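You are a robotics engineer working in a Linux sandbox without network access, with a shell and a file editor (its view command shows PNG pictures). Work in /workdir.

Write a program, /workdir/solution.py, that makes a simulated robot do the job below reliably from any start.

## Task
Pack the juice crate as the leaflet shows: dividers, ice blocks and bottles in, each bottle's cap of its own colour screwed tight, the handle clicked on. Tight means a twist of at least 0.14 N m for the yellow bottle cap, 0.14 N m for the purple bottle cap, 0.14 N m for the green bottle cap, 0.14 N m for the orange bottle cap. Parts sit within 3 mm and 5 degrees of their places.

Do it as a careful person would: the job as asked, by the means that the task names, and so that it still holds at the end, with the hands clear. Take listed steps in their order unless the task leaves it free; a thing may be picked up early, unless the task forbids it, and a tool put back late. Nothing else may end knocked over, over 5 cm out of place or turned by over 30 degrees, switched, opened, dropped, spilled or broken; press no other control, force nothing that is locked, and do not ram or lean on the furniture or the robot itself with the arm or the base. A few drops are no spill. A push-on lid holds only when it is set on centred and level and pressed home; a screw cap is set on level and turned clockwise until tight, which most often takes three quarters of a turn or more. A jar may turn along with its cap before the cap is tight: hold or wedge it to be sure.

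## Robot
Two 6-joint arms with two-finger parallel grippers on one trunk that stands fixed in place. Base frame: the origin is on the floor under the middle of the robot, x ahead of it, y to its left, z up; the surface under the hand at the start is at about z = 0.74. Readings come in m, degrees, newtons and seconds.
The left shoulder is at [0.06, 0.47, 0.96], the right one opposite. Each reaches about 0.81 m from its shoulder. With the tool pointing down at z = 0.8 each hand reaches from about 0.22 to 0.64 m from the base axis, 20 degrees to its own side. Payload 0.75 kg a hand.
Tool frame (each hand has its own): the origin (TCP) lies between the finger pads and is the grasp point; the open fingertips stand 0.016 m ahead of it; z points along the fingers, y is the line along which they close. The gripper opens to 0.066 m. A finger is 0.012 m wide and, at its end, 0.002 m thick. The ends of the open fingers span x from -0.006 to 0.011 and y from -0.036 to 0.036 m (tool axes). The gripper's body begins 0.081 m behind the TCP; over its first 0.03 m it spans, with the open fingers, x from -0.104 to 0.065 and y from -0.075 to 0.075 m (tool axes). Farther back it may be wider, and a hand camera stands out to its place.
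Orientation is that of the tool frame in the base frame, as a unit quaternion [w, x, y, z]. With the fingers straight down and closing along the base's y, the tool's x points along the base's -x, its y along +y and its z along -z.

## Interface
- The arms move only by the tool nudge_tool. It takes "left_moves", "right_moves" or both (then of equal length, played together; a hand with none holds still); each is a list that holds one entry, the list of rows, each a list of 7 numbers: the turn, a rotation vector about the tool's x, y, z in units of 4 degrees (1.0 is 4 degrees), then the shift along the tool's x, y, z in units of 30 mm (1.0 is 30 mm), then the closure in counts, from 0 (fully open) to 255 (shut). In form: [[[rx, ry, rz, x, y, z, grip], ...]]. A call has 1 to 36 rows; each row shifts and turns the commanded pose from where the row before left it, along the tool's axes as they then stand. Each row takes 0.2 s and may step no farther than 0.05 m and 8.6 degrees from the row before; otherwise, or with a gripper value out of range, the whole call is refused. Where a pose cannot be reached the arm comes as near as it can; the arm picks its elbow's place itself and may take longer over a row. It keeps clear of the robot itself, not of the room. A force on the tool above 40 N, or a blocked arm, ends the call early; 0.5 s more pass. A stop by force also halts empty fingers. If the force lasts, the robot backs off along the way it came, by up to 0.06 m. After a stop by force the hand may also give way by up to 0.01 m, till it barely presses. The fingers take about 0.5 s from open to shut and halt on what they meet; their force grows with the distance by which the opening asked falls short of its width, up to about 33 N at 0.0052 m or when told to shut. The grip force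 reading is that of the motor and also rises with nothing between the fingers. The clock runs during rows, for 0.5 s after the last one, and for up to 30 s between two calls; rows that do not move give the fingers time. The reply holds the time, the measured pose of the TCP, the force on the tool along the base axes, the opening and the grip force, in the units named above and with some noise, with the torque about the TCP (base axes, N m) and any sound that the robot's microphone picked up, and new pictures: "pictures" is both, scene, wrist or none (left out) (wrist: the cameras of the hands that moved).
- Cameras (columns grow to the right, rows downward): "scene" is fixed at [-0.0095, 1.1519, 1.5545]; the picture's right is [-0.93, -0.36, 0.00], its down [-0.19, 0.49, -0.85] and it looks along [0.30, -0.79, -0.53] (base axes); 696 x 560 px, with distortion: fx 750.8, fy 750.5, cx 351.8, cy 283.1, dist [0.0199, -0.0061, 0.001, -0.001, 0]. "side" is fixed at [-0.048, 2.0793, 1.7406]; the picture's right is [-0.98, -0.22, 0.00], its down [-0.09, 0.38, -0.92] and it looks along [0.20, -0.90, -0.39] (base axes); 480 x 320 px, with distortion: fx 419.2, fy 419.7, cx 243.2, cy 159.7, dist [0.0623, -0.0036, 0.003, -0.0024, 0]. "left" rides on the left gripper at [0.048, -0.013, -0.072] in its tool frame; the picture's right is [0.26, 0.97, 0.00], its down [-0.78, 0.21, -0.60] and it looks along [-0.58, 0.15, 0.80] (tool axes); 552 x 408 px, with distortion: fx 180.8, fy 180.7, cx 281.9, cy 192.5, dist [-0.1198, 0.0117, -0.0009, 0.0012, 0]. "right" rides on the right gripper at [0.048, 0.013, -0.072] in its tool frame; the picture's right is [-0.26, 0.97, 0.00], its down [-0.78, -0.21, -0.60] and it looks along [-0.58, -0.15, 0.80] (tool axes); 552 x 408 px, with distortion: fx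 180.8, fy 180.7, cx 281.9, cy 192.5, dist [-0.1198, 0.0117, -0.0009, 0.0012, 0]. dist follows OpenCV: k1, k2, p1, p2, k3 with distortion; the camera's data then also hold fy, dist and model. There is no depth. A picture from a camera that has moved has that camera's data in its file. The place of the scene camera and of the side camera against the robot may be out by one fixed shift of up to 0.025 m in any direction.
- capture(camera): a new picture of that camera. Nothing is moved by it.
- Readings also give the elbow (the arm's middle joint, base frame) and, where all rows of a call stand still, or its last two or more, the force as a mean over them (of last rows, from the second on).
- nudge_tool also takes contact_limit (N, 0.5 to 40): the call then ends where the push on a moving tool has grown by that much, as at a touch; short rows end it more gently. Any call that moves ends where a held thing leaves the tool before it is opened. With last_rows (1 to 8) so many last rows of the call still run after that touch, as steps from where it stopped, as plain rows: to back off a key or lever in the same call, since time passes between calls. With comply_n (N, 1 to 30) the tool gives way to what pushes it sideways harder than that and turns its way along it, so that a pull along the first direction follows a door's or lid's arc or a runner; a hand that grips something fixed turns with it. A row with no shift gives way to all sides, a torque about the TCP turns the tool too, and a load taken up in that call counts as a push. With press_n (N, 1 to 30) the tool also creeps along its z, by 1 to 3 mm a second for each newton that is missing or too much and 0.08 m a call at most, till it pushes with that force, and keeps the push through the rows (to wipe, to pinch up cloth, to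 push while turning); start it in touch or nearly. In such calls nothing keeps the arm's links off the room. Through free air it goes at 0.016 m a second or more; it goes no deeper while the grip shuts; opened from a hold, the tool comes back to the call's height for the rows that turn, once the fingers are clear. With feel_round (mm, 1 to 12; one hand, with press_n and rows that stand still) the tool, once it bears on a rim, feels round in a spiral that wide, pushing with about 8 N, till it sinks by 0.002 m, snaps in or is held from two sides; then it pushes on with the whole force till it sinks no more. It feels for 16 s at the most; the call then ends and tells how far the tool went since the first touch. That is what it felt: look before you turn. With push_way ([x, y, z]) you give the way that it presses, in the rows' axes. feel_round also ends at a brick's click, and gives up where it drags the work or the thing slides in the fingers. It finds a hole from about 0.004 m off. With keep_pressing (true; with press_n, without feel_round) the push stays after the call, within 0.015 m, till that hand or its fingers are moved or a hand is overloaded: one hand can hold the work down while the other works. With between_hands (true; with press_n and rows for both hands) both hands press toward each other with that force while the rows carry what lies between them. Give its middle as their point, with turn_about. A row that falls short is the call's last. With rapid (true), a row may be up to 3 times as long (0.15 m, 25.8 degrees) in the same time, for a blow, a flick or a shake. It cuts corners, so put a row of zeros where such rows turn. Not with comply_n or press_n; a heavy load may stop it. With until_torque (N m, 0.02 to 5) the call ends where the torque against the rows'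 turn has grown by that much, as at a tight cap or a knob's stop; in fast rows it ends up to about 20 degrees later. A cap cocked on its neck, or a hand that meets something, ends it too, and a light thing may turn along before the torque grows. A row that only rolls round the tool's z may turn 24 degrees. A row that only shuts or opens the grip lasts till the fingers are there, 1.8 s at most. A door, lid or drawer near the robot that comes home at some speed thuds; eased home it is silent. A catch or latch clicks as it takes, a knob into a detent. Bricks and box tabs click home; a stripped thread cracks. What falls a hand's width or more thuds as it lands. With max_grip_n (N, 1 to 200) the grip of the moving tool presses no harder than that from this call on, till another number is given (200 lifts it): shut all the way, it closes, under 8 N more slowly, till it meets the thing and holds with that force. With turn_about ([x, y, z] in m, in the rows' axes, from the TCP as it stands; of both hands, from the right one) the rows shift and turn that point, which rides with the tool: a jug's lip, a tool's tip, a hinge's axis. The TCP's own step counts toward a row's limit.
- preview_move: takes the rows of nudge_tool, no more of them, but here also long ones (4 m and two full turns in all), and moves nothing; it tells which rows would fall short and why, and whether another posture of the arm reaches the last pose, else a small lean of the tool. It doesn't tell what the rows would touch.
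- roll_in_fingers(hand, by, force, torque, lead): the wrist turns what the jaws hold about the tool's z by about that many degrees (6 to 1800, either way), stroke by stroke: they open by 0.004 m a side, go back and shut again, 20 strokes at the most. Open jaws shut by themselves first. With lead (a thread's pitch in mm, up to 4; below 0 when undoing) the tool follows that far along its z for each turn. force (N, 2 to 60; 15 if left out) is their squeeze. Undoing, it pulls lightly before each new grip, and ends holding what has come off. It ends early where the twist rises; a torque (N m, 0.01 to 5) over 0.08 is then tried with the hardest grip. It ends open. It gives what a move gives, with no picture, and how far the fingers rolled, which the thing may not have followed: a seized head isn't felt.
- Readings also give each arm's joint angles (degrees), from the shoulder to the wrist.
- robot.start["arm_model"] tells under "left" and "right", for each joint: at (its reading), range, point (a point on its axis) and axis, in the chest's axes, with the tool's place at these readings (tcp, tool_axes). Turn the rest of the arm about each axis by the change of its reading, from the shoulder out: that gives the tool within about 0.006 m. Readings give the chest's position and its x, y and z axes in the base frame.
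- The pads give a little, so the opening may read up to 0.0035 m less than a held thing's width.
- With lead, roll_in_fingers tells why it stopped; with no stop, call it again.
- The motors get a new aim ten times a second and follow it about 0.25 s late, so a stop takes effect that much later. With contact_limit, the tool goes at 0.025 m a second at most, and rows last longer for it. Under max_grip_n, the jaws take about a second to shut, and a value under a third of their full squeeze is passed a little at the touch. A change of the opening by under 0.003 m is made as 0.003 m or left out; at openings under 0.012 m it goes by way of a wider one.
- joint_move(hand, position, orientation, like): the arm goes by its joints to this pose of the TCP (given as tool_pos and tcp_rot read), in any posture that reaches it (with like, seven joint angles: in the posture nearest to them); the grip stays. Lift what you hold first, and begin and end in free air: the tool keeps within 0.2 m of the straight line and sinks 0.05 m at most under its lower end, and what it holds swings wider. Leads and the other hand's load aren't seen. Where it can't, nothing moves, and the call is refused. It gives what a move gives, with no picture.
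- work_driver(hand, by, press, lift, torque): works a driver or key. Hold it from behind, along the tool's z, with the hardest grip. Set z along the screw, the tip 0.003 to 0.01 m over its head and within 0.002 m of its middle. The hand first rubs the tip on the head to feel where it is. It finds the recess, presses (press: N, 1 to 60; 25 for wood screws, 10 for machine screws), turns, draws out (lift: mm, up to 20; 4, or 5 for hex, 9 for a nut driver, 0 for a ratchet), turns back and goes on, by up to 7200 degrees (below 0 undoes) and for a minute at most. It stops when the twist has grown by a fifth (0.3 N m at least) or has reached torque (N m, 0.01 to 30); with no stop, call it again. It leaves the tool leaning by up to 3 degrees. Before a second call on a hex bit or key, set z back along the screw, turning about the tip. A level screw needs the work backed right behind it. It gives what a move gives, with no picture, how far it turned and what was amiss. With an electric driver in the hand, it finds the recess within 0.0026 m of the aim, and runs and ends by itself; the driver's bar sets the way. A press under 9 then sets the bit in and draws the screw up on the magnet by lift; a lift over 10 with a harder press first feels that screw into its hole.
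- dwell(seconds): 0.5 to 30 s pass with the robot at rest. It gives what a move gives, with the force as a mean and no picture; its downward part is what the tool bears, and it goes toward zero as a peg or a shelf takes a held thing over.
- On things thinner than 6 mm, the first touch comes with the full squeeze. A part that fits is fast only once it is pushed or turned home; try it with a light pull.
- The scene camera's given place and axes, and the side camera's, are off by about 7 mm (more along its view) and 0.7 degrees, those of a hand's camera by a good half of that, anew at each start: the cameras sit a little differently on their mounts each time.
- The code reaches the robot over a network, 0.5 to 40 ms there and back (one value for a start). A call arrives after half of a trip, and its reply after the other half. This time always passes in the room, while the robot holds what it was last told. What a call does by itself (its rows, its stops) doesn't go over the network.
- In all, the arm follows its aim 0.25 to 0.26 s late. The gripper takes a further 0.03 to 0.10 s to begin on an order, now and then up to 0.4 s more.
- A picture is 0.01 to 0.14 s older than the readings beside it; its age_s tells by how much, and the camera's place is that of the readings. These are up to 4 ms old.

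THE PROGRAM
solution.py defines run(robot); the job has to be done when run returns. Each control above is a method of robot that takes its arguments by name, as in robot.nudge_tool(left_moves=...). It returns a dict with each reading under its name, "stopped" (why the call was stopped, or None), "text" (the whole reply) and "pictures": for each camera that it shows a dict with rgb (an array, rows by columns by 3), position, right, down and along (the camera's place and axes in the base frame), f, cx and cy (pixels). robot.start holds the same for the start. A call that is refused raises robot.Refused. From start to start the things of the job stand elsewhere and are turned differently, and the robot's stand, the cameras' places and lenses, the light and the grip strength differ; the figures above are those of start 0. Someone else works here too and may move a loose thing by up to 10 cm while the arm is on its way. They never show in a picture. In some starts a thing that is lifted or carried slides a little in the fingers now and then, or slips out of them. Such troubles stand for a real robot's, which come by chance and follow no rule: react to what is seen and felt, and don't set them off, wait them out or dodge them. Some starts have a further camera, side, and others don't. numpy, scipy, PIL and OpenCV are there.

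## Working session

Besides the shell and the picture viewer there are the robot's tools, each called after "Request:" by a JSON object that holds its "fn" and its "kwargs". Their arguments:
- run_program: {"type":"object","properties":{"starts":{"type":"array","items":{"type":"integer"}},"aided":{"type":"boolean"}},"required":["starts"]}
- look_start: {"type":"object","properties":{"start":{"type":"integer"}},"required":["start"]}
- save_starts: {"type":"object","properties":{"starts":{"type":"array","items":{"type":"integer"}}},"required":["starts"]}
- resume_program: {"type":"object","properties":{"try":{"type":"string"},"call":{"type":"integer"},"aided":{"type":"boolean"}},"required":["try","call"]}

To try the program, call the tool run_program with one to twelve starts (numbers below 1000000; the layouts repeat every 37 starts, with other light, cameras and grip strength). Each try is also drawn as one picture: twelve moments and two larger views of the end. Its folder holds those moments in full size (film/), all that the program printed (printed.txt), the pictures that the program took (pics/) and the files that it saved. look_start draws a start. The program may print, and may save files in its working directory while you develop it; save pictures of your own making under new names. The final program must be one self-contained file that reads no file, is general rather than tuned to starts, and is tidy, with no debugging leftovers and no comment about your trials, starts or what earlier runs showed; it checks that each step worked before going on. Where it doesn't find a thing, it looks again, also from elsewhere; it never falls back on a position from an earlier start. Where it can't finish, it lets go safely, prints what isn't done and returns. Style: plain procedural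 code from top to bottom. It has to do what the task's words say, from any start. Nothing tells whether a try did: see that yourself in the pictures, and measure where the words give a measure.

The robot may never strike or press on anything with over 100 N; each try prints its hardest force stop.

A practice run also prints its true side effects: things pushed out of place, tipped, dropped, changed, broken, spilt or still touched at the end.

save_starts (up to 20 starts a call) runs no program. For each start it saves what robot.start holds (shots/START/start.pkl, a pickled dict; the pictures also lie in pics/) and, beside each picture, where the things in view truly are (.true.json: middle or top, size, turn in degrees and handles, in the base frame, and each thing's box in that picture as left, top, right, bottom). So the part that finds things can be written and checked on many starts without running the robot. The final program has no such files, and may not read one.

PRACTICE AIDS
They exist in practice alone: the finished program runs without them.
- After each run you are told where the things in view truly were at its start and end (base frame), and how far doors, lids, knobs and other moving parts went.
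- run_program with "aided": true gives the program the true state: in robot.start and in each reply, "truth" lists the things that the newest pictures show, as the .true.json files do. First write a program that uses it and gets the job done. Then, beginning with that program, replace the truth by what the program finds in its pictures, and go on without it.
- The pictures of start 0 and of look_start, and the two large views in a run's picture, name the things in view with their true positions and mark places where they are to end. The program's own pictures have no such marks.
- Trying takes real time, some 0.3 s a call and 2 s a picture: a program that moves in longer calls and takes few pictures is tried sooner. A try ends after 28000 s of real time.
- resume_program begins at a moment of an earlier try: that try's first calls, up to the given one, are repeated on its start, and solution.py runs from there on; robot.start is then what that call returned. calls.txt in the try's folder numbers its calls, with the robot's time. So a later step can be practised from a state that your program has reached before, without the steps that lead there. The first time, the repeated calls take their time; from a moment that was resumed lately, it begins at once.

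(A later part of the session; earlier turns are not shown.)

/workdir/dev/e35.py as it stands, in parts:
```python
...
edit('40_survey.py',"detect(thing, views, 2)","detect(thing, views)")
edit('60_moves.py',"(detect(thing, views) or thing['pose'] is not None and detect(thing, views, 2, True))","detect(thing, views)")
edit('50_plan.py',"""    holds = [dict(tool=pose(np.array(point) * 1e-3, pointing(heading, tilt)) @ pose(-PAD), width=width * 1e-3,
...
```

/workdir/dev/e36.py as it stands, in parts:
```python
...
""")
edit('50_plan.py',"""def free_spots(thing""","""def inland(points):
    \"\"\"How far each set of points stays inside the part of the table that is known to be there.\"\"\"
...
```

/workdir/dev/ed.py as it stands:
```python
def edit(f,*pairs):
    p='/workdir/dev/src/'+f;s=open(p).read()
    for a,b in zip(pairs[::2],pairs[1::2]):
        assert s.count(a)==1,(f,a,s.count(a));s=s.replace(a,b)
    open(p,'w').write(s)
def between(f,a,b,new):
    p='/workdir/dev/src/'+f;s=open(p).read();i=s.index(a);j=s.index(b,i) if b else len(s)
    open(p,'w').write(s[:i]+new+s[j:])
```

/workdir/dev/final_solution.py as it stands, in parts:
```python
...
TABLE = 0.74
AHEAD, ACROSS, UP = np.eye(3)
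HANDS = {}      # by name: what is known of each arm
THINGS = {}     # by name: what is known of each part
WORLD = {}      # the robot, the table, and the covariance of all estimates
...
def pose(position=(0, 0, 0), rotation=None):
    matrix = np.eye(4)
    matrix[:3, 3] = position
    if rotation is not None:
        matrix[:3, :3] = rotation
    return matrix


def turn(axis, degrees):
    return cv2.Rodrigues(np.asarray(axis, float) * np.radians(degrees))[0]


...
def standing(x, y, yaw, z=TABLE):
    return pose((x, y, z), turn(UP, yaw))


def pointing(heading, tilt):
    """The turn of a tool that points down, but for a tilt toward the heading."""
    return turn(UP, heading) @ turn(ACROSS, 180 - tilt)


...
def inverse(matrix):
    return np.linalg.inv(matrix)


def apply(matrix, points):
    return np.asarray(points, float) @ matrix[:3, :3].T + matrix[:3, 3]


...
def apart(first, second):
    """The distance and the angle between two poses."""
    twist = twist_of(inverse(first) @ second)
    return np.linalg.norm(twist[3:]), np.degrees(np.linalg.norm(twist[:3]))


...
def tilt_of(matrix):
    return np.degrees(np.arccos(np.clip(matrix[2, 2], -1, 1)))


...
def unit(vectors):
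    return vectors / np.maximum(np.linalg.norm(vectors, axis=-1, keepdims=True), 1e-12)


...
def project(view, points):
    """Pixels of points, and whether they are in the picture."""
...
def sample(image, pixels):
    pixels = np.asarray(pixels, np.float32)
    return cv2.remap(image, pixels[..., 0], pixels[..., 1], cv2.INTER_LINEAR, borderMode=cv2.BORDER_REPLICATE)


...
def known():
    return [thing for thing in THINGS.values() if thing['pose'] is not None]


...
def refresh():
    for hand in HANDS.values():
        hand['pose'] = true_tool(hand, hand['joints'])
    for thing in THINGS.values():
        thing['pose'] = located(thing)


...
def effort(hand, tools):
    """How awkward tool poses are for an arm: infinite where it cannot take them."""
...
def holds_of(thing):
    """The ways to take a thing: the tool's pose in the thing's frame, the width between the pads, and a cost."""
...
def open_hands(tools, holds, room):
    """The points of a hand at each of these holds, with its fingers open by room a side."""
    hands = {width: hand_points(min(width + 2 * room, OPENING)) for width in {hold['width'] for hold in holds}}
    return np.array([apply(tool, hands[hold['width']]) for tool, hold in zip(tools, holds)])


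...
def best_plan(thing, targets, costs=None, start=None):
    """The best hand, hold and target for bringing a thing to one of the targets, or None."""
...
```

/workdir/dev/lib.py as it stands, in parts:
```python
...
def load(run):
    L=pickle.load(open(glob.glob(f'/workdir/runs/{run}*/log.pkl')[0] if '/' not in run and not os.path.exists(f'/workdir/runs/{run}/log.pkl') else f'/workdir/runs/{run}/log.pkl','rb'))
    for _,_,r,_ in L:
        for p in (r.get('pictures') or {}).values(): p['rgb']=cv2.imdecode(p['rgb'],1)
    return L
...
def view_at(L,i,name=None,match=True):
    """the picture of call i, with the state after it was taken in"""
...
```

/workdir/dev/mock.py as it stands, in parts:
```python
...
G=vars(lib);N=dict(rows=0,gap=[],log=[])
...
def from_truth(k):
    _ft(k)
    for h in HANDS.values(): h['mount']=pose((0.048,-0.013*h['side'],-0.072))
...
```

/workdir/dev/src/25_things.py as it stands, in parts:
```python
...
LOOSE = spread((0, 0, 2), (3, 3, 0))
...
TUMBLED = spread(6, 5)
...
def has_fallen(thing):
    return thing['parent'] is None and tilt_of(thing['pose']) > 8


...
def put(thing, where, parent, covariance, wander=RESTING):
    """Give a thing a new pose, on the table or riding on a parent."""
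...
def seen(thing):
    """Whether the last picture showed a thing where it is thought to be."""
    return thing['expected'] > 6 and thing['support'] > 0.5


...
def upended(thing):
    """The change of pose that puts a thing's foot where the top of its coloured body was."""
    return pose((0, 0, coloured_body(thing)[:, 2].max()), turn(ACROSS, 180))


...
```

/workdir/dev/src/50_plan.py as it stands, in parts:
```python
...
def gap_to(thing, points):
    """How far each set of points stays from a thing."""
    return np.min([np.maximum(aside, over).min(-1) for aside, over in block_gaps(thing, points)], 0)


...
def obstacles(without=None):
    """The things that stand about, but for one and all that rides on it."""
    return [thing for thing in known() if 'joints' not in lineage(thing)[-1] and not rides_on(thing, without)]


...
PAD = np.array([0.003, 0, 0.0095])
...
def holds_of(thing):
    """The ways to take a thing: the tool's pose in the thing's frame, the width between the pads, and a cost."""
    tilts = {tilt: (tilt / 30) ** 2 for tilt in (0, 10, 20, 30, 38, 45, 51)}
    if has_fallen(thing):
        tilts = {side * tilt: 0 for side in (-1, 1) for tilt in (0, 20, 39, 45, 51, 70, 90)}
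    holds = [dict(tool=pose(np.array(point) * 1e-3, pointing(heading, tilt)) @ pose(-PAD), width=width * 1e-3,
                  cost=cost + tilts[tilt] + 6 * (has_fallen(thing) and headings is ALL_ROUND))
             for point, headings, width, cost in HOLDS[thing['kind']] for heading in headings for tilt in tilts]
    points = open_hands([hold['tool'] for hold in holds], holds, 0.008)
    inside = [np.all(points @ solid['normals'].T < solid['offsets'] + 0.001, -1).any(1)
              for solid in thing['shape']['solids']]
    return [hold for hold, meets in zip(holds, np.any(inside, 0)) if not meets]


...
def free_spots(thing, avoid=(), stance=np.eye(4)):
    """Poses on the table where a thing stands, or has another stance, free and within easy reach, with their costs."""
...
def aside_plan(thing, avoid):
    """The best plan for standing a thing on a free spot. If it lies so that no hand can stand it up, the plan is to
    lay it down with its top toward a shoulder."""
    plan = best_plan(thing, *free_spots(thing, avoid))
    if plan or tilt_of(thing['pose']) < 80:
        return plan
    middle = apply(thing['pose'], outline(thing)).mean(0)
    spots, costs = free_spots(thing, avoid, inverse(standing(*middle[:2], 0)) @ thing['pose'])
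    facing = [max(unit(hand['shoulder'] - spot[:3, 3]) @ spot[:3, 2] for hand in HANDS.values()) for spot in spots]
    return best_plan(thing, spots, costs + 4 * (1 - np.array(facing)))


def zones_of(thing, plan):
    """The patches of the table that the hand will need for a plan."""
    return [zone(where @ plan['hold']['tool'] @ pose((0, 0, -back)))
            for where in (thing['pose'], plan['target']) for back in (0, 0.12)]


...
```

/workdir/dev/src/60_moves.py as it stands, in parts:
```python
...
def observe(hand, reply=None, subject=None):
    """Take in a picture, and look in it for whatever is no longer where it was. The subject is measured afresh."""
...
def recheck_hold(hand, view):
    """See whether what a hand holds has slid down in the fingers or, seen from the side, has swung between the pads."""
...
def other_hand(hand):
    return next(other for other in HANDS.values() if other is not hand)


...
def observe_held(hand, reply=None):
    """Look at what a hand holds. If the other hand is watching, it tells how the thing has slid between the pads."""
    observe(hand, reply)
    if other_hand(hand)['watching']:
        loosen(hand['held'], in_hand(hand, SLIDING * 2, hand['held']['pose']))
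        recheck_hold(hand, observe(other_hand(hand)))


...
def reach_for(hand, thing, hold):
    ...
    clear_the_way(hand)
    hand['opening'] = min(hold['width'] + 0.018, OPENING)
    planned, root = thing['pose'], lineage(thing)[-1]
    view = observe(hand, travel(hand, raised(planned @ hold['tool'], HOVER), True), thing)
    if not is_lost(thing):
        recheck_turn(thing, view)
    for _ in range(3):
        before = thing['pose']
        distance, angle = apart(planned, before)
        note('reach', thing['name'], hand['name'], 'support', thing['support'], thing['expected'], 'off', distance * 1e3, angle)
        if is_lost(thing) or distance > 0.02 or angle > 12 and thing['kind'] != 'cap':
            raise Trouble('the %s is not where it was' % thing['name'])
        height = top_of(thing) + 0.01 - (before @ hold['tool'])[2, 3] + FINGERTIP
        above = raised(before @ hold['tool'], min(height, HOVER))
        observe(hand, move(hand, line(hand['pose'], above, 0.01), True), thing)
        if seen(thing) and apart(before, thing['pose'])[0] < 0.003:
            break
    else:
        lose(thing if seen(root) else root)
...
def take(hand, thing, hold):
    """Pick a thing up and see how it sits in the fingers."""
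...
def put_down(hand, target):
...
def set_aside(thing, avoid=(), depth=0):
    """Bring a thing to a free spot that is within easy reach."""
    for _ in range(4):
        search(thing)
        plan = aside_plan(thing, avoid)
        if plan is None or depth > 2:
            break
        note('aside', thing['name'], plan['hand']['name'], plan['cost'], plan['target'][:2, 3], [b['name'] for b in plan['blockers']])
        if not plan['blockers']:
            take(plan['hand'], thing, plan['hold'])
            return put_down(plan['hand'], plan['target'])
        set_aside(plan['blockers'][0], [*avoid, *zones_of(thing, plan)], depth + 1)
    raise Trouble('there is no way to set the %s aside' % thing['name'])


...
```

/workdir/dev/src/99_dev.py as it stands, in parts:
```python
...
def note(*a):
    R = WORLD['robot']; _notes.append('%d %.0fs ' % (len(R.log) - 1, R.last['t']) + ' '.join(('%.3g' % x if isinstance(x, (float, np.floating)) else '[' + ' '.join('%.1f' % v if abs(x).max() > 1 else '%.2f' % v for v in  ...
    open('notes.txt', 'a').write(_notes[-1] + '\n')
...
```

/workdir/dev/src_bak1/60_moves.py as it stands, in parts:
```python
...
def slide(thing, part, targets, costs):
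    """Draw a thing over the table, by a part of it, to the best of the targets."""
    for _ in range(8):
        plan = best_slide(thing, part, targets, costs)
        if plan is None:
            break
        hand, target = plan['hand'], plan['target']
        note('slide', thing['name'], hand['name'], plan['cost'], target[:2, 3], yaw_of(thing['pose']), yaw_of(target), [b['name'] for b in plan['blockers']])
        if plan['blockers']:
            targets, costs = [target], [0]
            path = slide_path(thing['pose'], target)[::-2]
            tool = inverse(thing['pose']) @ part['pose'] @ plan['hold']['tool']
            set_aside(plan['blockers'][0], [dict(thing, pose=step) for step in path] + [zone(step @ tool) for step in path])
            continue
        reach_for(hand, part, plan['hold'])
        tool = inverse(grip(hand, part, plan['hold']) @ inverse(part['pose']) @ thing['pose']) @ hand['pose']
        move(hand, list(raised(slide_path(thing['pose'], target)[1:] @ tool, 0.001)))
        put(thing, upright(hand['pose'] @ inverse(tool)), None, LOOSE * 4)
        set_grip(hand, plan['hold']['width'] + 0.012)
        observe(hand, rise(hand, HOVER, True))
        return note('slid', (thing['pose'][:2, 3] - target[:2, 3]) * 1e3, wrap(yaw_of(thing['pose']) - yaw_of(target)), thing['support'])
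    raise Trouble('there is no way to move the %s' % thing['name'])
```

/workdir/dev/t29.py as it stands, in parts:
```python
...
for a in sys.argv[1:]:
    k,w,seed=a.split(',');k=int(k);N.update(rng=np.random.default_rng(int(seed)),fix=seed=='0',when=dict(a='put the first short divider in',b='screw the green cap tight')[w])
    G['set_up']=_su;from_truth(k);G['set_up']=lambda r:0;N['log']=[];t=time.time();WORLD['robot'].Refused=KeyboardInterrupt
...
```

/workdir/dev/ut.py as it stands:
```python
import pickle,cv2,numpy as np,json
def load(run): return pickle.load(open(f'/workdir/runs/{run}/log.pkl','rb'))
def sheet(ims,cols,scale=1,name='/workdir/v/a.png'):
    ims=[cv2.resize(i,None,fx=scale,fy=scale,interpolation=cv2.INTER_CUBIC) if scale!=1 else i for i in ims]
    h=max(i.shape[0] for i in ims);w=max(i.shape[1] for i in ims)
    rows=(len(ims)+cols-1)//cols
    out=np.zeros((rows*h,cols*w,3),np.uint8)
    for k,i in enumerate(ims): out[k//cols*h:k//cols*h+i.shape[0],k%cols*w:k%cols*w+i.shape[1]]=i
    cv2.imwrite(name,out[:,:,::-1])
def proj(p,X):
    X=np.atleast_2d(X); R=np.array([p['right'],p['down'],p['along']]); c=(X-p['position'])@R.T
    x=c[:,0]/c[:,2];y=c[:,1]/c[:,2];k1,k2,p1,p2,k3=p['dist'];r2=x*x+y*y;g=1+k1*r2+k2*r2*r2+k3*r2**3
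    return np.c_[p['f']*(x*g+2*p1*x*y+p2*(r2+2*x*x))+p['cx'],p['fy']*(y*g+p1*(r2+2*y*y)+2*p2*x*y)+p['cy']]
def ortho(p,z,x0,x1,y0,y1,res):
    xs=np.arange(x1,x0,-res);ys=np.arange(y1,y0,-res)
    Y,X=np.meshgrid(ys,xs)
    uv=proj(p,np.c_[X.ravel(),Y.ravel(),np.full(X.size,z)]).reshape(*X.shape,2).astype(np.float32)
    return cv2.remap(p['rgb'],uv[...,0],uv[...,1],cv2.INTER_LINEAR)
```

View /workdir/v/a.png

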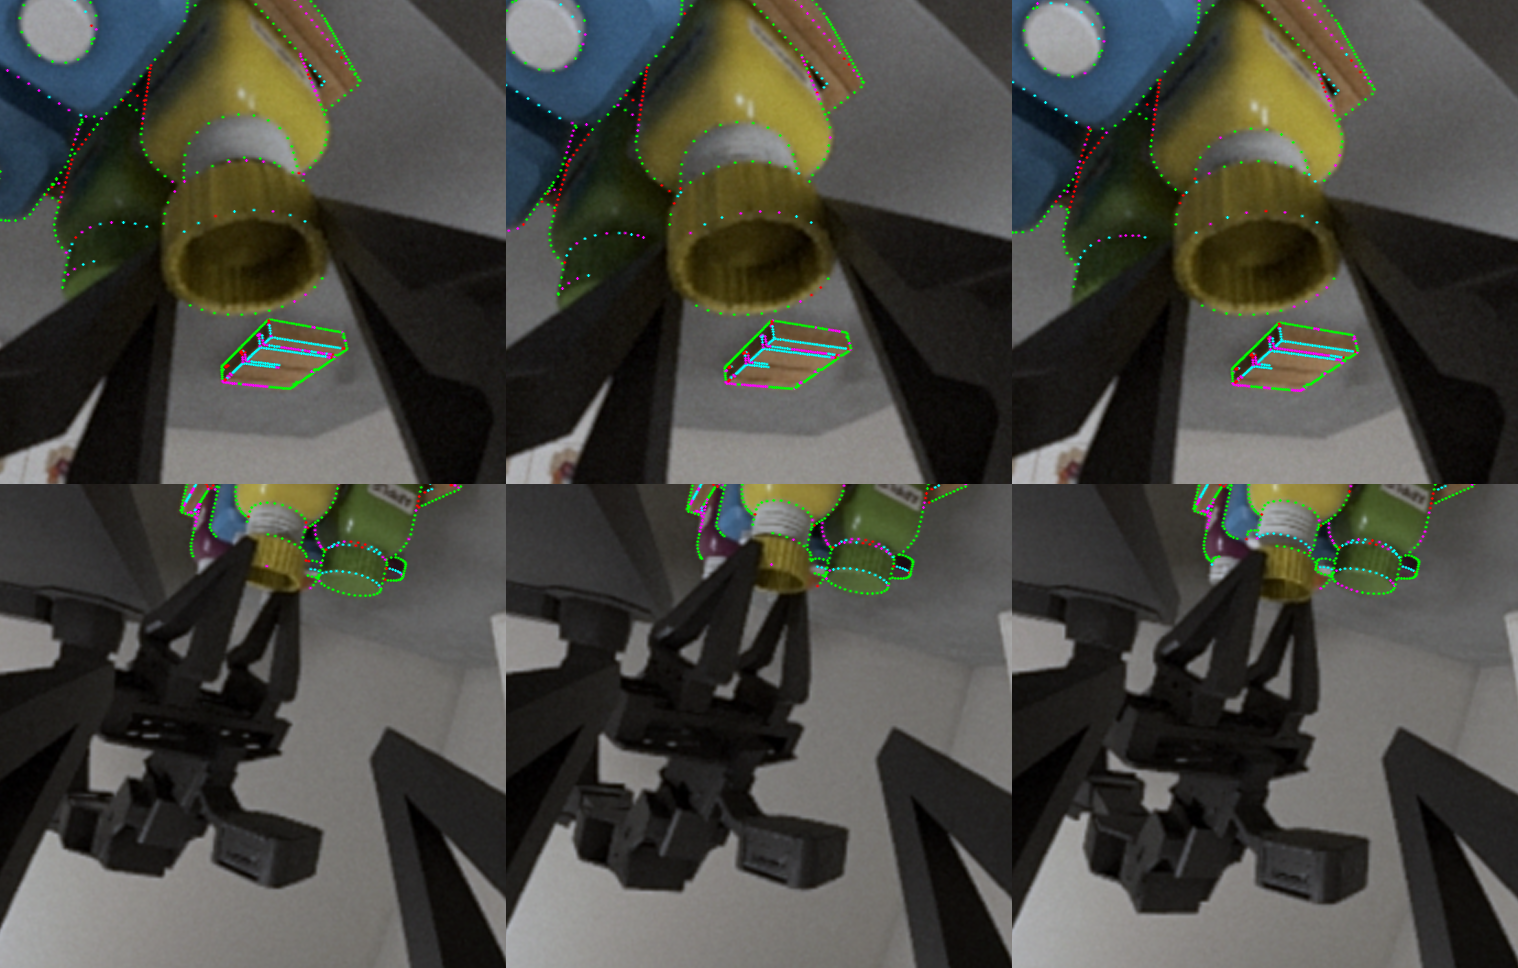

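```bash
cd /workdir/dev; sed -n 1,66p src/25_things.py; sed -n 81,123p src/25_things.py; sed -n '/^def coloured_body/,$p' src/25_things.py; grep -n "CAP" -A3 src/15_shapes.py | head -50
```

```text
# ---------------------------------------------------------------- the parts and what is known of them

# For each kind: the turn after which it looks the same, its mass, and the upright blocks that the hands keep
# clear of (x, y, half length, half width, corner radius and top, in millimetres).
KINDS = dict(
    crate=dict(period=180, mass=0.45, blocks=[(0, -59.6, 93, 5, 0, 66), (0, 59.6, 93, 5, 0, 66),
                                              (-88, 0, 5, 64, 0, 66), (88, 0, 5, 64, 0, 66),
                                              (-104, 0, 11, 14, 0, 80), (104, 0, 11, 14, 0, 80)]),
    rack=dict(period=360, mass=0.15, blocks=[(0, 0, 50, 62, 0, 22)]),
    short=dict(period=180, mass=0.02, blocks=[(0, 0, 58, 2.5, 0, 58)]),
    long=dict(period=180, mass=0.03, blocks=[(0, 0, 86.5, 2.5, 0, 58)]),
    ice=dict(period=90, mass=0.18, blocks=[(0, 0, 23.5, 23.5, 10, 97), (0, 0, 8, 8, 8, 104)]),
    bottle=dict(period=90, mass=0.22, blocks=[(0, 0, 24, 24, 9, 98), (0, 0, 16, 16, 16, 122)]),
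    cap=dict(period=10, mass=0.005, blocks=[(0, 0, 20, 20, 20, 16)]),
    handle=dict(period=180, mass=0.08, blocks=[(0, 0, 116, 11, 0, 128)]))
JUICES = ('green', 'yellow', 'purple', 'orange')

# The leaflet's plan, in the crate's frame, and the heights of a cap over the foot of its bottle.
FLOOR, RIM = 0.008, 0.066
CELLS = dict(green=(-0.057, 0.0285), orange=(0.057, 0.0285), yellow=(-0.057, -0.0285), purple=(0.057, -0.0285))
CAP_SET_ON, CAP_HOME = 0.1132, 0.1072

NEW_PLACE = spread((0, 0, 8), (25, 25, 0))
LOOSE = spread((0, 0, 2), (3, 3, 0))
RESTING = spread((0, 0, 0.15), (0.15, 0.15, 0))
STANDING = spread((2, 2, 6), (8, 8, 6))
NESTED = spread((1, 1, 2), (2.5, 2.5, 1.5))
IN_CELL = spread((0.4, 0.4, 2), (1.5, 1.5, 0.6))
TUMBLED = spread(6, 5)
IN_RACK = spread((1.5, 0.2, 0.4), (1.5, 0.4, 0.2))


def add_part(name, kind, solids):
    start = len(WORLD['covariance'])
    WORLD['covariance'] = block_diag(WORLD['covariance'], np.zeros((6, 6)))
    THINGS[name] = dict(KINDS[kind], name=name, kind=kind, shape=shape(solids), columns=slice(start, start + 6),
                        slopes=np.eye(6), parent=None, local=None, pose=None, wander=RESTING, lost=False,
                        seat=None, home=None, support=0, expected=0)
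    return THINGS[name]


def add_parts():
    add_part('crate', 'crate', crate_solids())
    rack = add_part('rack', 'rack', rack_solids())
    for name, kind, offset, solids in (
            ('first short divider', 'short', -0.042, divider_solids((-58, -3.1, 3.1, 58), (0, 29))),
            ('second short divider', 'short', 0, divider_solids((-58, -3.1, 3.1, 58), (0, 29))),
            ('long divider', 'long', 0.042, divider_solids((-86.6, -31.6, -25.4, 25.4, 31.6, 86.6), (29, 58)))):
        divider = add_part(name, kind, solids)
        divider.update(parent=rack, local=pose((0, offset, 0.006)), slot=pose((0, offset, 0.006)), wander=IN_RACK / 25)
        loosen(divider, IN_RACK)
    for name in ('first ice block', 'second ice block'):
        add_part(name, 'ice', ice_solids())
    for colour in JUICES:
        add_part(colour + ' bottle', 'bottle', bottle_solids(colour))
    add_part('handle', 'handle', handle_solids())
    for colour in JUICES:
        add_part(colour + ' cap', 'cap', [cylinder(19.6, (0, 15.7), colour, steps=8)])


def outline(thing):
    """Some hundred points on a thing, in its own frame."""
    points = thing['shape']['points']
    return points[np.unique(np.round(points / 0.012), axis=0, return_index=True)[1]]

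def is_lost(thing):
    return thing['pose'] is None or any(node.get('lost') for node in lineage(thing))


def has_fallen(thing):
    return thing['parent'] is None and tilt_of(thing['pose']) > 8


def located(node):
    if 'joints' in node:
        return node['pose']
    base = located(node['parent']) if node['parent'] else np.eye(4)
    return None if base is None or node['local'] is None else base @ node['local']


def refresh():
    for hand in HANDS.values():
        hand['pose'] = true_tool(hand, hand['joints'])
    for thing in THINGS.values():
        thing['pose'] = located(thing)


def loosen(thing, covariance):
    WORLD['covariance'][thing['columns'], thing['columns']] += covariance


def put(thing, where, parent, covariance, wander=RESTING):
    """Give a thing a new pose, on the table or riding on a parent."""
    thing.update(parent=parent, local=inverse(parent['pose']) @ where if parent else where, wander=wander, lost=False)
    WORLD['covariance'][thing['columns']] = 0
    WORLD['covariance'][:, thing['columns']] = 0
    loosen(thing, covariance)
    refresh()


def lose(thing):
    """Keep no more of a thing's pose than where to begin looking for it."""
    put(thing, upright(thing['pose']), None, NEW_PLACE)
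    thing.update(lost=True, seat=None)


# ---------------------------------------------------------------- measuring

def coloured_body(thing):
    """Points on the solids that have a thing's main colour."""
    solids = thing['shape']['solids']
    return outline(dict(shape=shape([solid for solid in solids if solid['colour'] == solids[0]['colour']])))


def upended(thing):
    """The change of pose that puts a thing's foot where the top of its coloured body was."""
    return pose((0, 0, coloured_body(thing)[:, 2].max()), turn(ACROSS, 180))


def recheck_turn(thing, view):
    """A thing with round corners may fit fairly well at a wrong yaw, and a fallen one the wrong way round."""
    yaws = (0, -18, 18, -36, 36) if thing['period'] == 90 else (0,)
    ends = [np.eye(4), upended(thing)] if tilt_of(thing['pose']) > 45 else [np.eye(4)]
    starts = [thing['pose'] @ end @ standing(0, 0, yaw, 0) for end in ends for yaw in yaws]
    if len(starts) > 1:
        prior = spread((0.3, 0.3, 8), (2, 2, 0.5)) + has_fallen(thing) * TUMBLED / 4
        best = second_opinion(thing, view, starts, prior)
        if apart(best['pose'], thing['pose'])[1] > 3:
            note('turn rechecked', thing['name'], apart(best['pose'], thing['pose'])[1])
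            put(thing, best['pose'], thing['parent'], TUMBLED / 9 if has_fallen(thing) else LOOSE)
            measure(view)


def colour_space(thing, views, others, points):
    """How well the pictures agree that the colour of a thing is at each of the points."""
    colour = thing['shape']['solids'][0]['colour']
    alike = [other for other in others if other['shape']['solids'][0]['colour'] == colour]
    total = np.zeros(len(points))
    for view in views:
        share = cv2.GaussianBlur(colour_map(view, colour), (0, 0), 1)
        votes = np.where(silhouette(view, others, 1), share, share - 2 * (1 - share)) * ~silhouette(view, alike, 1)
        pixels, shown = in_sight(view, points)
        columns, rows = np.round(pixels[shown]).astype(int).T
        total[shown] += votes[rows, columns]
    return total


def tumbled_places(thing, views, others):
    """Poses of any kind, near where a thing was lost, at which it fills the space that shows its colour.
    They are bred from random poses, half of which lie flat."""
    size = np.array([100, 100, 40])
    corner = np.r_[thing['pose'][:2, 3] - size[:2] * CELL / 2, TABLE - 2 * CELL]
    cells = corner + np.indices(size).reshape(3, -1).T * CELL
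    space = np.where(cells[:, 2] < TABLE - 0.001, -len(views), colour_space(thing, views, others, cells))
    body, random, count = coloured_body(thing)[::2], np.random.default_rng(0), 12000
    middle = (body.max(0) + body.min(0)) / 2
    body = 0.95 * (body - middle)
    angles = random.uniform(0, 360, (count, 3))
    angles[::2, 1:] = 90, 0
    poses = np.tile(np.eye(4), (count, 1, 1))
    poses[:, :3, :3] = Rotation.from_euler('ZXZ', angles, degrees=True).as_matrix()
    poses[:, :3, 3] = (cells[random.choice(np.argsort(space)[-600:], count)]
                       - np.einsum('nij,nj->ni', poses[:, :3, :3], random.choice(body, count)))
    for scale in 0.75 ** np.arange(10):
        steps = (carried(poses, body) - corner) / CELL
        scores = map_coordinates(space.reshape(size), steps.T, order=1, cval=-len(views)).mean(0)
        poses = np.tile(poses[np.argsort(-scores)[:100]], (30, 1, 1))
        turns = Rotation.from_rotvec(random.normal(0, 0.2 * scale, (2900, 3))).as_matrix()
        poses[100:, :3, :3] = turns @ poses[100:, :3, :3]
        poses[100:, :3, 3] += random.normal(0, 0.01 * scale, (2900, 3))
    return [poses[0] @ pose(-middle) @ end @ standing(0, 0, yaw, 0) for end in (np.eye(4), upended(thing))
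            for yaw in ((0, 30, 60) if thing['period'] == 90 else (0,))]


def seats_for(thing):
    """The poses in the crate's frame where a thing may go."""
    if thing['kind'] == 'short':
        places, yaws = [(-0.0285, 0, FLOOR), (0.0285, 0, FLOOR)], (90, 270)
    elif thing['kind'] == 'ice':
        places, yaws = [(0, -0.0285, FLOOR), (0, 0.0285, FLOOR)], (0, 90, 180, 270)
    elif thing['kind'] == 'bottle':
        places, yaws = [(*CELLS[thing['name'].split()[0]], FLOOR)], (0, 90, 180, 270)
    else:
        places, yaws = [(0, 0, RIM if thing['kind'] == 'handle' else FLOOR)], (0, 180)
    taken = [other['seat'][:3, 3] for other in known()
             if other is not thing and other['kind'] == thing['kind'] and other['seat'] is not None]
    return [pose(place, turn(UP, yaw)) for place in places for yaw in yaws
            if all(np.linalg.norm(other - place) > 0.02 for other in taken)]


def nests(thing, others):
    """The free seats that a thing may have fallen into: its pose there, what it rides on, and a covariance."""
    crate, places = THINGS['crate'], []
    if thing['kind'] in ('ice', 'bottle'):
        places = [(crate, pose((x, y, FLOOR))) for x in (-0.057, 0, 0.057) for y in (-0.0285, 0.0285)]
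    elif thing['kind'] == 'cap':
        places = [(THINGS[thing['name'].replace('cap', 'bottle')], pose((0, 0, CAP_SET_ON)))]
    elif thing['kind'] in ('short', 'long', 'handle'):
        places = [(crate, seat) for seat in seats_for(thing)[::2]]
    if 'slot' in thing:
        places.append((THINGS['rack'], thing['slot']))
    return [(base['pose'] @ local, base, NESTED) for base, local in places if not is_lost(base)
            and all(other is base or apart(other['pose'], base['pose'] @ local)[0] > 0.02 for other in others)]


def trial_fits(model, place, prior, views, others, count, share):
    """Fits of a model, from a pose, to each of so many of the nearest pictures that show a share of it."""
    trials = []
    for view in sorted(views, key=lambda view: np.linalg.norm(view['camera'][:3, 3] - place[:3, 3])):
        if len(trials) < count and in_sight(view, apply(place, model['points']))[1].mean() > share:
            trial = stand_in(model, place)
            fit(dict(view, hand=None), [trial], others + [trial], [trial], prior)
            if trial['expected'] > 6:
                trials.append(trial)
    return trials


def detect(thing, views):
    """Give a thing the pose that the pictures bear out best, if there is one. It takes several pictures to find
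    a thing that has toppled, and a full view and a very good fit to rule that out in one."""
    model, near, needed = assembly(thing), thing['pose'], min(len(views), 2)
    others = [other for other in known() if not rides_on(other, thing) and not is_lost(other)]
    places = [(place, None, STANDING) for place in likely_places(model, thing['period'], views, others, near)]
    may_topple = near is not None and thing['kind'] not in ('crate', 'rack')
    if may_topple:
        places += nests(thing, others)
    if may_topple and needed > 1:
        places += [(place, None, TUMBLED) for place in tumbled_places(thing, views, others)]
    best, (best_worth, share) = None, (0.75, 0.9) if may_topple and needed == 1 else (0.55, 0.6)
    for place, base, prior in places:
        trials = trial_fits(model, place, prior, views, others, 2 * needed, share)
        good = [trial for trial in trials if trial['support'] > 0.55 and tilt_of(inverse(place) @ trial['pose']) < 12
                and abs(trial['pose'][2, 3] - place[2, 3]) < 0.03]
        if len(good) >= needed:
            worth = np.mean([trial['support'] for trial in trials]) + 0.05 * len(good) + 0.1 * bool(base)
            where = good[0]['pose']
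            if worth > best_worth:
                on_table = tilt_of(place) < 8 and abs(place[2, 3] - TABLE) < 0.01 and not base
                best = (upright(where), None, NEW_PLACE) if on_table else (place if base else where, base, prior)
                best_worth = worth
    if best:
        put(thing, *best)
        note('found', thing['name'], thing['pose'][:3, 3] * 1e3, best[1] and best[1]['name'], best_worth, tilt_of(thing['pose']), 'was', near is not None and near[:2, 3] * 1e3)
    return bool(best)
```

```bash
cd /workdir/dev; sed -n 9,33p src/20_see.py; sed -n 106,181p src/20_see.py; sed -n '/^def shape/,/^def [a-z]*_solids/p' src/15_shapes.py | head -50
```

```text
def develop(picture, tint, camera):
    """A picture made ready for measuring."""
    view = {key: picture[key] for key in ('f', 'fy', 'cx', 'cy', 'dist')}
    view['rgb'] = picture['rgb'].astype(np.float32) / tint.astype(np.float32)
    view['hsv'] = cv2.split(cv2.cvtColor(cv2.GaussianBlur(view['rgb'], (0, 0), 0.6), cv2.COLOR_RGB2HSV))
    view.update(maps={}, camera=camera, hand=None, free=np.ones(view['rgb'].shape[:2], bool))
    return view


def colour_map(view, colour):
    """How much each pixel looks like a colour, from 0 to 1."""
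    if colour not in view['maps']:
        hue, saturation, value = view['hsv']
        if colour == 'white':
            result = ramp(saturation, 0.3, 0.15) * ramp(value, 15, 30)
        elif colour == 'dark':
            result = ramp(value, 105, 70) * ramp(saturation, 0.35, 0.2)
        else:
            middle, half_range, pale = COLOURS[colour]
            result = (ramp(np.abs(wrap(hue - middle)), half_range * 1.6, half_range)
                      * ramp(saturation, pale * 0.55, pale * 1.1) * ramp(value, 10, 20))
        view['maps'][colour] = result.astype(np.float32)
    return view['maps'][colour]


def visible_edges(view, thing, scenery):
    """Points on the edges that a thing should show in a picture, with the colours to either side."""
    model, rotation = thing['shape'], thing['pose'][:3, :3]
    eye = view['camera'][:3, 3]
    points = apply(thing['pose'], model['points'])
    sight = unit(points - eye) @ rotation
    first, second = -np.sum(model['first'] * sight, 1), -np.sum(model['second'] * sight, 1)
    crease = (np.minimum(first, second) > 0) & (np.sum(model['first'] * model['second'], 1) < 0.5)
    chosen = np.flatnonzero((first * second < 0) | crease)
    chosen = chosen[in_sight(view, points[chosen])[1]]
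    if len(chosen) < 3:
        return None
    points = points[chosen]
    across = unit(np.cross(sight[chosen], model['tangents'][chosen]))
    across *= np.sign(np.sum(across * (model['first'] + model['second'])[chosen], 1) + 1e-9)[:, None]
    across = across @ rotation.T
    distance = np.linalg.norm(points - eye, axis=1)
    aside = across * (distance * 1.2 / view['f'])[:, None]
    reach, colours, normals = cast(eye, np.concatenate([points, points - aside, points + aside]), scenery)
    reach, colours, normals = reach.reshape(3, -1), colours.reshape(3, -1), normals.reshape(3, -1, 3)
    gap = np.abs(np.minimum(reach[1], 9) - np.minimum(reach[2], 9)) * distance
    shows = (colours[1] != colours[2]) | (np.sum(normals[1] * normals[2], 1) < 0.6) | (gap > 0.03)
    keep = shows & ((1 - reach[0]) * distance < 0.0005) & (colours[1] != 'steel')
    keep &= np.isin(colours[1], [solid['colour'] for solid in model['solids']])
    if keep.sum() < 3:
        return None
    facing = np.sum(normals[1] * unit(eye - points), 1)
    return dict(index=chosen[keep], across=across[keep], inner=colours[1][keep], outer=colours[2][keep],
                clearness=0.15 + 0.85 * ramp(facing[keep], 0.2, 0.4))


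def likeness(view, colours, pixels):
    """How much each row of pixels looks like its colour, from 0 to 1."""
    result = np.zeros(pixels.shape[:2], np.float32)
    for colour in set(colours) - {'none', 'steel'}:
        rows = colours == colour
        result[rows] = sample(colour_map(view, colour), pixels[rows])
    return result


def find_edges(view, thing, edges, search):
    """Look across each expected edge for the real one, up to search pixels away."""
    model = thing['shape']
    points = apply(thing['pose'], model['points'][edges['index']])
    pixels, slopes = project(view, points)[0], pixel_slopes(view, points)
    along = np.einsum('nij,nj->ni', slopes, model['tangents'][edges['index']] @ thing['pose'][:3, :3].T)
    size = np.minimum(np.linalg.norm(along, axis=1) * model['lengths'][edges['index']] / 3, 1)
    along = unit(along)
    normal = np.c_[-along[:, 1], along[:, 0]]
    normal *= np.sign(np.einsum('ni,nij,nj->n', normal, slopes, edges['across']))[:, None]
    offsets = np.arange(-round(2 * search) - 5, round(2 * search) + 6) / 2
    line = pixels[:, None] + offsets[None, :, None] * normal[:, None]
    profile = sum(sample(view['rgb'], line + along[:, None] * side) for side in (-1, 0, 1)) / 3
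    change = np.linalg.norm(profile[:, 3:] + profile[:, 2:-1] - profile[:, 1:-2] - profile[:, :-3], axis=2)
    change = (change[:, 1:] + change[:, :-1]) / 4
    before, middle, after = change[:, 2:-4], change[:, 3:-3], change[:, 4:-2]
    inner, outer = likeness(view, edges['inner'], line), likeness(view, edges['outer'], line)
    within, beyond = slice(1, -9), slice(9, -1)
    plain = (edges['inner'] == edges['outer']) | (edges['inner'] == 'white') & (edges['outer'] == 'none')
    fall = np.maximum(inner[:, within] - inner[:, beyond], 0)
    rise = np.maximum(outer[:, beyond] - outer[:, within], 0) * inner[:, within]
    shading = 0.5 * inner[:, within] * inner[:, beyond] * (search <= 3)
    strength = middle / (middle + 0.12 * profile[:, 5:-5].mean(2) + 5)
    score = np.where(plain[:, None], shading, np.maximum(fall, rise)) * strength
    score *= (middle >= before) * (middle > after) * np.exp(-0.5 * (offsets[5:-5] / search) ** 2)
    score *= sample(view['free'].astype(np.uint8), line[:, 5:-5])
    rows, best = np.arange(len(points)), score.argmax(1)
    before, middle, after = before[rows, best], middle[rows, best], after[rows, best]
    found = score[rows, best] > 0.1
    shift = offsets[5:-5][best] + 0.25 * (after - before) / np.maximum(2 * middle - before - after, 1e-6)
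    weight = found * np.minimum(score[rows, best] * 2.5, 1) * size * np.where(plain, 0.4, 1)
    return dict(thing=thing, index=edges['index'], normal=normal, target=np.sum(normal * pixels, 1) + shift * found,
                counts=size * ~plain * edges['clearness'], weight=weight, search=search,
                filled=np.where(edges['inner'] == 'white', outer.max(1), inner[:, offsets < 0].max(1)))


def shape(solids, spacing=0.003):
    """Solids, with points all along their edges."""
    edges = np.concatenate([solid['edges'] for solid in solids])
    owners = np.concatenate([np.full(len(solid['edges']), i) for i, solid in enumerate(solids)])
    lengths = np.linalg.norm(edges[:, 1] - edges[:, 0], axis=1)
    counts = np.maximum(1, np.round(lengths / spacing)).astype(int)
    share = np.concatenate([(np.arange(n) + 0.5) / n for n in counts])[:, None]
    start, end, first, second = np.repeat(edges, counts, 0).transpose(1, 0, 2)
    return dict(solids=solids, points=start + share * (end - start), tangents=unit(end - start), first=first,
                second=second, lengths=np.repeat(lengths / counts, counts), owners=np.repeat(owners, counts))


def crate_solids():
```

```bash
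cd /workdir/dev; cat > t34.py <<'E'
from lib import *
# brightness within and on the rim of caps that are about to be taken
A=np.radians(np.arange(0,360,10));ring=np.c_[np.cos(A),np.sin(A),0*A]
for run in sys.argv[1:]:
    L=load(run);last=-9
    for ln in open('/workdir/runs/%s/notes.txt'%run):
        w=ln.split()
        if len(w)>5 and w[2]=='reach' and w[4]=='cap':
            i=int(w[0])
            if i-last<3: last=i;continue
            last=i;t=w[3]+' cap'
            if L[i+1][3]['things'][t]['parent'] or L[i+1][3]['things'][t]['lost']: continue
            v=view_at(L,i,match=False);t=THINGS[t]
            S={r:sample(view_['hsv'][2] if 0 else v['hsv'][2],project(v,apply(t['pose'],r*1e-3*ring+(0,0,.0157)))[0][None])[0] for r in (10,14,18)}
            T=[x['tilt'] for x in L[i][2].get('truth',[]) if x['name']==w[3]+' bottle cap']
            print('%.2f %.2f %.2f %.2f'%(np.median(S[14]/S[18]),np.median(S[10]/S[18]),np.mean(S[14])/np.mean(S[18]),np.mean(S[10])/np.mean(S[18])),'V%.0f'%S[18].mean(),T,w[3],run,i,'sup %.2f'%float(w[7]))
E
ls ../runs | grep -E "^02[01289]" | xargs -P 2 -n 14 python t34.py > /tmp/o.txt; wc -l /tmp/o.txt; sort -n /tmp/o.txt | head -16; sort -n /tmp/o.txt | tail -3
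```

```text
162 /tmp/o.txt
0.40 0.44 0.43 0.48 V132 [180] yellow 029_start28 26 sup 0.90
0.40 0.44 0.48 0.51 V138 [180] yellow 029_start28 39 sup 0.89
0.41 0.36 0.47 0.46 V149 [180] yellow 029_start28 476 sup 0.96
0.44 0.35 0.47 0.45 V136 [180] yellow 029_start28 292 sup 0.92
0.44 0.36 0.47 0.45 V149 [180] yellow 029_start28 569 sup 0.88
0.45 0.36 0.49 0.46 V142 [180] yellow 029_start28 733 sup 0.94
0.47 0.37 0.49 0.46 V145 [180] yellow 029_start28 398 sup 0.95
0.60 0.63 0.57 0.64 V138 [180] yellow 029_start28 642 sup 1.00
1.00 0.98 1.00 0.97 V108 [0] green 022_start47 240 sup 0.95
1.01 0.98 1.00 0.97 V106 [0] green 021_start45 286 sup 0.97
1.01 0.98 1.01 0.97 V114 [0] green 028_start31 287 sup 0.88
1.01 0.98 1.02 0.97 V163 [0] orange 022_start51 408 sup 0.97
1.01 0.99 1.02 1.00 V171 [0] yellow 020_start5 39 sup 0.98
1.01 0.99 1.03 1.00 V124 [0] green 021_start38 204 sup 0.94
1.01 1.00 1.02 0.99 V123 [0] green 020_start16 232 sup 1.00
1.01 1.00 1.02 1.00 V113 [0] green 021_start44 260 sup 0.94
1.09 1.17 1.20 1.21 V103 [0] yellow 028_start68 373 sup 0.94
1.09 1.18 1.23 1.24 V101 [0] yellow 028_start31 341 sup 0.75
1.10 1.10 1.12 1.12 V92 [0] purple 022_start47 367 sup 0.99
```

```bash
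cd /workdir/dev; python - <<'E'
from ed import *
between('25_things.py','def recheck_turn(thing, view):',"    yaws = (0, -18",'''def shows_hollow(cap, view):
    """Whether a picture looks into a cap where its top should be: it is dark within the rim."""
    rings = np.array([[turn(UP, angle) @ (radius, 0, 0.0157) for angle in range(0, 360, 10)]
                      for radius in (0.011, 0.018)])
    within, rim = (sample(view['hsv'][2], project(view, apply(cap['pose'], ring))[0][None]) for ring in rings)
    facing = unit(view['camera'][:3, 3] - cap['pose'][:3, 3]) @ cap['pose'][:3, 2]
    note('hollow', np.median(within / (rim + 1)), facing)
    return seen(cap) and facing > 0.4 and np.median(within / (rim + 1)) < 0.78


def recheck_turn(thing, view):
    """A thing with round corners may fit fairly well at a wrong yaw, and a fallen one the wrong way round."""
    if thing['kind'] == 'cap':
        if thing['parent'] is None and shows_hollow(thing, view):
            put(thing, thing['pose'] @ upended(thing), None, TUMBLED / 9)
        return
''')
edit('50_plan.py','''    holds = [dict(tool=pose(np.array(point) * 1e-3, pointing(heading, tilt)) @ pose(-PAD), width=width * 1e-3,
''','''    end = upended(thing) if tilt_of(thing['pose']) > 135 else np.eye(4)
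    holds = [dict(tool=end @ pose(np.array(point) * 1e-3, pointing(heading, tilt)) @ pose(-PAD), width=width * 1e-3,
''','''    lay it down with its top toward a shoulder."""''','''    lay it down with its top toward a shoulder; a cap that is upside down is so stood on its rim."""''',
'''    spots, costs = free_spots(thing, avoid, inverse(standing(*middle[:2], 0)) @ thing['pose'])
''','''    spots, costs = free_spots(thing, avoid, inverse(standing(*middle[:2], 0)) @ thing['pose'])
    if thing['kind'] == 'cap' and tilt_of(thing['pose']) > 135:
        spots, costs = free_spots(thing, avoid, pose((0, 0, 0.0196), turn(ACROSS, 90)))
        spots = [spot @ standing(0, 0, roll, 0) for spot in spots for roll in range(0, 360, 45)]
        costs = np.repeat(costs, 8)
''')
edit('60_moves.py','''        distance, angle = apart(planned, before)
''','''        distance, angle = apart(planned, before)
        angle = tilt_of(inverse(planned) @ before) if thing['kind'] == 'cap' else angle
''',"or angle > 12 and thing['kind'] != 'cap':","or angle > 12:",
'''        if not plan['blockers']:
            take(plan['hand'], thing, plan['hold'])
            return put_down(plan['hand'], plan['target'])
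        set_aside(plan['blockers'][0], [*avoid, *zones_of(thing, plan)], depth + 1)
''','''        if plan['blockers']:
            set_aside(plan['blockers'][0], [*avoid, *zones_of(thing, plan)], depth + 1)
            continue
        take(plan['hand'], thing, plan['hold'])
        put_down(plan['hand'], plan['target'])
        if not has_fallen(thing):
            return
''','''    """Bring a thing to a free spot that is within easy reach."""
    for _ in range(4):''','''    """Stand a thing on a free spot that is within easy reach."""
    for _ in range(6):''',
'''        recheck_hold(hand, observe(other_hand(hand)))
''','''        view = observe(other_hand(hand))
        if hand['held']['kind'] == 'bottle':
            recheck_hold(hand, view)
''')
E
cat > t35.py <<'E'
from mock import *
# a cap lies upside down, or on its rim, when its turn comes
def note2(*a):
    if a[0] in('HEMMED','TROUBLE'): N['log'].append('%s %s'%a[:2])
    if a[0]=='aside' and N.get('on'): N['log'].append('aside %s %s %.1f %s'%(a[1],a[2],a[3],a[5]))
    if a[0]=='STEP' and a[1]=='screw the green cap tight':
        rng=N['rng'];cap=THINGS['green cap'];N['on']=1;N['t']=time.time()
        for _ in range(200):
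            p=np.array((rng.uniform(.25,.56),rng.uniform(-.45,.45),TABLE))
            if p[0]>WORLD['edge']+.03 and min(gap_to(t,p[None]) for t in obstacles(cap))>.03 and gap_to(THINGS['crate'],p[None])>.045 and np.linalg.norm(p-THINGS['crate']['pose'][:3,3])>.1: break
        P=standing(*p[:2],rng.uniform(0,360));put(cap,P@upended(cap) if N['w_']=='f' else P@pose((0,0,.0196),turn(ACROSS,90))@standing(0,0,rng.uniform(0,360),0),None,LOOSE);N['log'].append('PUT %s'%np.round(p[:2],2))
    if a[0]=='STEP' and a[1]=='screw the yellow cap tight': N['log'].append('took %.0fs'%(time.time()-N['t']));N['on']=0;raise SystemExit
G['note']=note2;_su=set_up
for a in sys.argv[1:]:
    k,w,seed=a.split(',');k=int(k);N.update(rng=np.random.default_rng(int(seed)),w_=w,on=0)
    G['set_up']=_su;from_truth(k);G['set_up']=lambda r:0;N['log']=[];WORLD['robot'].Refused=KeyboardInterrupt
    try: run(None)
    except SystemExit: pass
    print(a,' | '.join(N['log']))
E
echo 28,f,0 20,f,1 31,f,2 24,f,3 1,f,4 2,f,5 3,w,6 4,w,7 5,f,8 6,f,9 7,w,10 8,f,11| xargs -P 2 -n 6 python t35.py 2>&1 | sed 's/Not done.*//; s/green cap//g' | cut -c1-250
```

```text
28,f,0 PUT [0.5  0.37] | aside  left 10.2 [] | aside  left 9.2 [] | took 6s
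20,f,1 PUT [0.29 0.4 ] | aside  left 13.2 [] | GAP 6 handle None | aside  left 13.7 ['handle'] | aside handle left 15.3 [] | GAP -10 handle None | aside  left 8.0 [] | took 5s
31,f,2 PUT [ 0.33 -0.18] | aside  right 8.6 [] | aside  right 7.7 [] | took 4s
24,f,3 PUT [0.5  0.07] | aside  left 11.4 [] | aside  left 6.3 [] | aside  left 7.2 [] | took 5s
1,f,4 PUT [0.54 0.01] | aside  left 8.0 [] | aside  left 6.2 [] | aside  left 6.2 [] | aside  left 8.8 [] | GAP 7 crate None | GAP 7 crate  | took 6s
2,f,5 PUT [ 0.41 -0.19] | aside  right 6.9 [] | aside  right 6.2 [] | aside  right 7.1 [] | took 5s
Stopped, as there is no way to set the  aside. 
3,w,6 PUT [ 0.42 -0.14] | aside  right 6.4 [] | aside  right 6.3 [] | aside  right 6.2 [] | aside  right 6.2 [] | aside  right 6.2 [] | aside  right 6.2 [] | TROUBLE there is no way to set the  aside | TROUBLE there is no way to set the  aside | TROU
4,w,7 PUT [0.44 0.36] | aside  left 6.9 [] | took 1s
5,f,8 PUT [0.35 0.44] | aside  left 8.5 [] | aside  left 8.1 [] | took 5s
6,f,9 PUT [ 0.52 -0.19] | aside  right 7.1 [] | aside  right 6.5 [] | took 4s
7,w,10 PUT [ 0.55 -0.26] | aside  right 7.4 [] | took 2s
8,f,11 PUT [ 0.44 -0.42] | aside  right 6.7 [] | aside  right 7.2 [] | took 4s
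```

```bash
cd /workdir/dev; cat > t36.py <<'E'
from mock import *
from_truth(3);cap=THINGS['green cap']
for t in list(known()):
    if t is not cap and t['parent'] is None and t['kind']!='rack': t['local']=None
refresh()
for roll in (0,3,5,7):
  for yaw in (0,45,90,135,180):
    put(cap,standing(.42,-.25,yaw)@pose((0,0,.0196),turn(ACROSS,90))@standing(0,0,roll,0),None,LOOSE)
    H=holds_of(cap);T=np.array([h['tool'] for h in H]);P=open_hands(cap['pose']@T,H,.008)[...,2].min(1)-TABLE;Q=open_hands(T,H,.004)[...,2].min(1)
    e=effort(HANDS['right'],cap['pose']@T);ok=np.flatnonzero((P>-.002)&(Q>-.002))
    p=best_plan(cap,*free_spots(cap))
    print(roll,yaw,p and round(p['cost'],1),sorted({'%d:%.0f/%.0f/%.0f'%(round(180-tilt_of(T[i])),P[i]*1e3,Q[i]*1e3,e[i]) for i in ok if P[i]>.0015 and Q[i]>.0015 and e[i]<99})[:7])
E
python t36.py
```

```text
0 0 7.0 ['39:12/3/4', '45:7/2/1', '51:12/3/0', '51:4/3/0', '51:4/3/1']
0 45 7.4 ['45:7/2/2', '51:12/3/0', '51:4/3/0', '51:4/3/1']
0 90 6.9 ['39:12/3/1', '39:4/3/1', '39:4/3/2', '45:7/2/0', '51:12/3/0', '51:4/3/0']
0 135 6.5 ['39:12/3/1', '39:4/3/0', '39:4/3/2', '45:7/2/0', '51:12/3/0', '51:4/3/0']
0 180 7.7 ['39:12/3/3', '39:4/3/1', '45:7/2/1', '51:12/3/1', '51:4/3/1']
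3 0 7.0 ['39:10/3/3', '45:5/2/1', '51:10/3/0', '51:3/3/0', '51:6/3/1']
3 45 7.4 ['45:5/2/3', '51:10/3/1', '51:3/3/1', '51:6/3/0']
3 90 6.9 ['39:10/3/1', '39:3/3/1', '39:6/3/1', '45:5/2/0', '51:10/3/0', '51:3/3/0', '51:6/3/0']
3 135 6.5 ['39:10/3/1', '39:3/3/0', '39:6/3/2', '45:5/2/0', '51:10/3/0', '51:3/3/0', '51:6/3/0']
3 180 7.7 ['39:10/3/3', '39:3/3/1', '45:5/2/1', '51:10/3/1', '51:3/3/1']
5 0 7.0 ['39:9/3/3', '45:4/2/0', '51:2/3/0', '51:7/3/0', '51:9/3/0']
5 45 7.5 ['45:4/2/3', '51:2/3/2', '51:7/3/0', '51:9/3/1']
5 90 6.9 ['39:2/3/1', '39:7/3/1', '39:9/3/1', '45:4/2/0', '51:2/3/0', '51:7/3/0', '51:9/3/0']
5 135 6.4 ['39:2/3/0', '39:7/3/2', '39:9/3/1', '45:4/2/0', '51:2/3/0', '51:7/3/0', '51:9/3/0']
5 180 7.6 ['39:2/3/1', '39:9/3/2', '45:4/2/1', '51:2/3/1', '51:9/3/1']
7 0 7.1 ['39:8/3/3', '45:2/2/0', '45:2/2/2', '51:8/3/0']
7 45 7.5 ['45:2/2/2', '45:2/2/3', '51:8/3/0', '51:8/3/1']
7 90 6.9 ['39:8/3/1', '45:2/2/0', '51:8/3/0']
7 135 6.8 ['39:8/3/1', '45:2/2/0', '51:8/3/0']
7 180 8.0 ['39:8/3/2', '45:2/2/1', '45:2/2/2', '51:8/3/1', '51:8/3/2']
```

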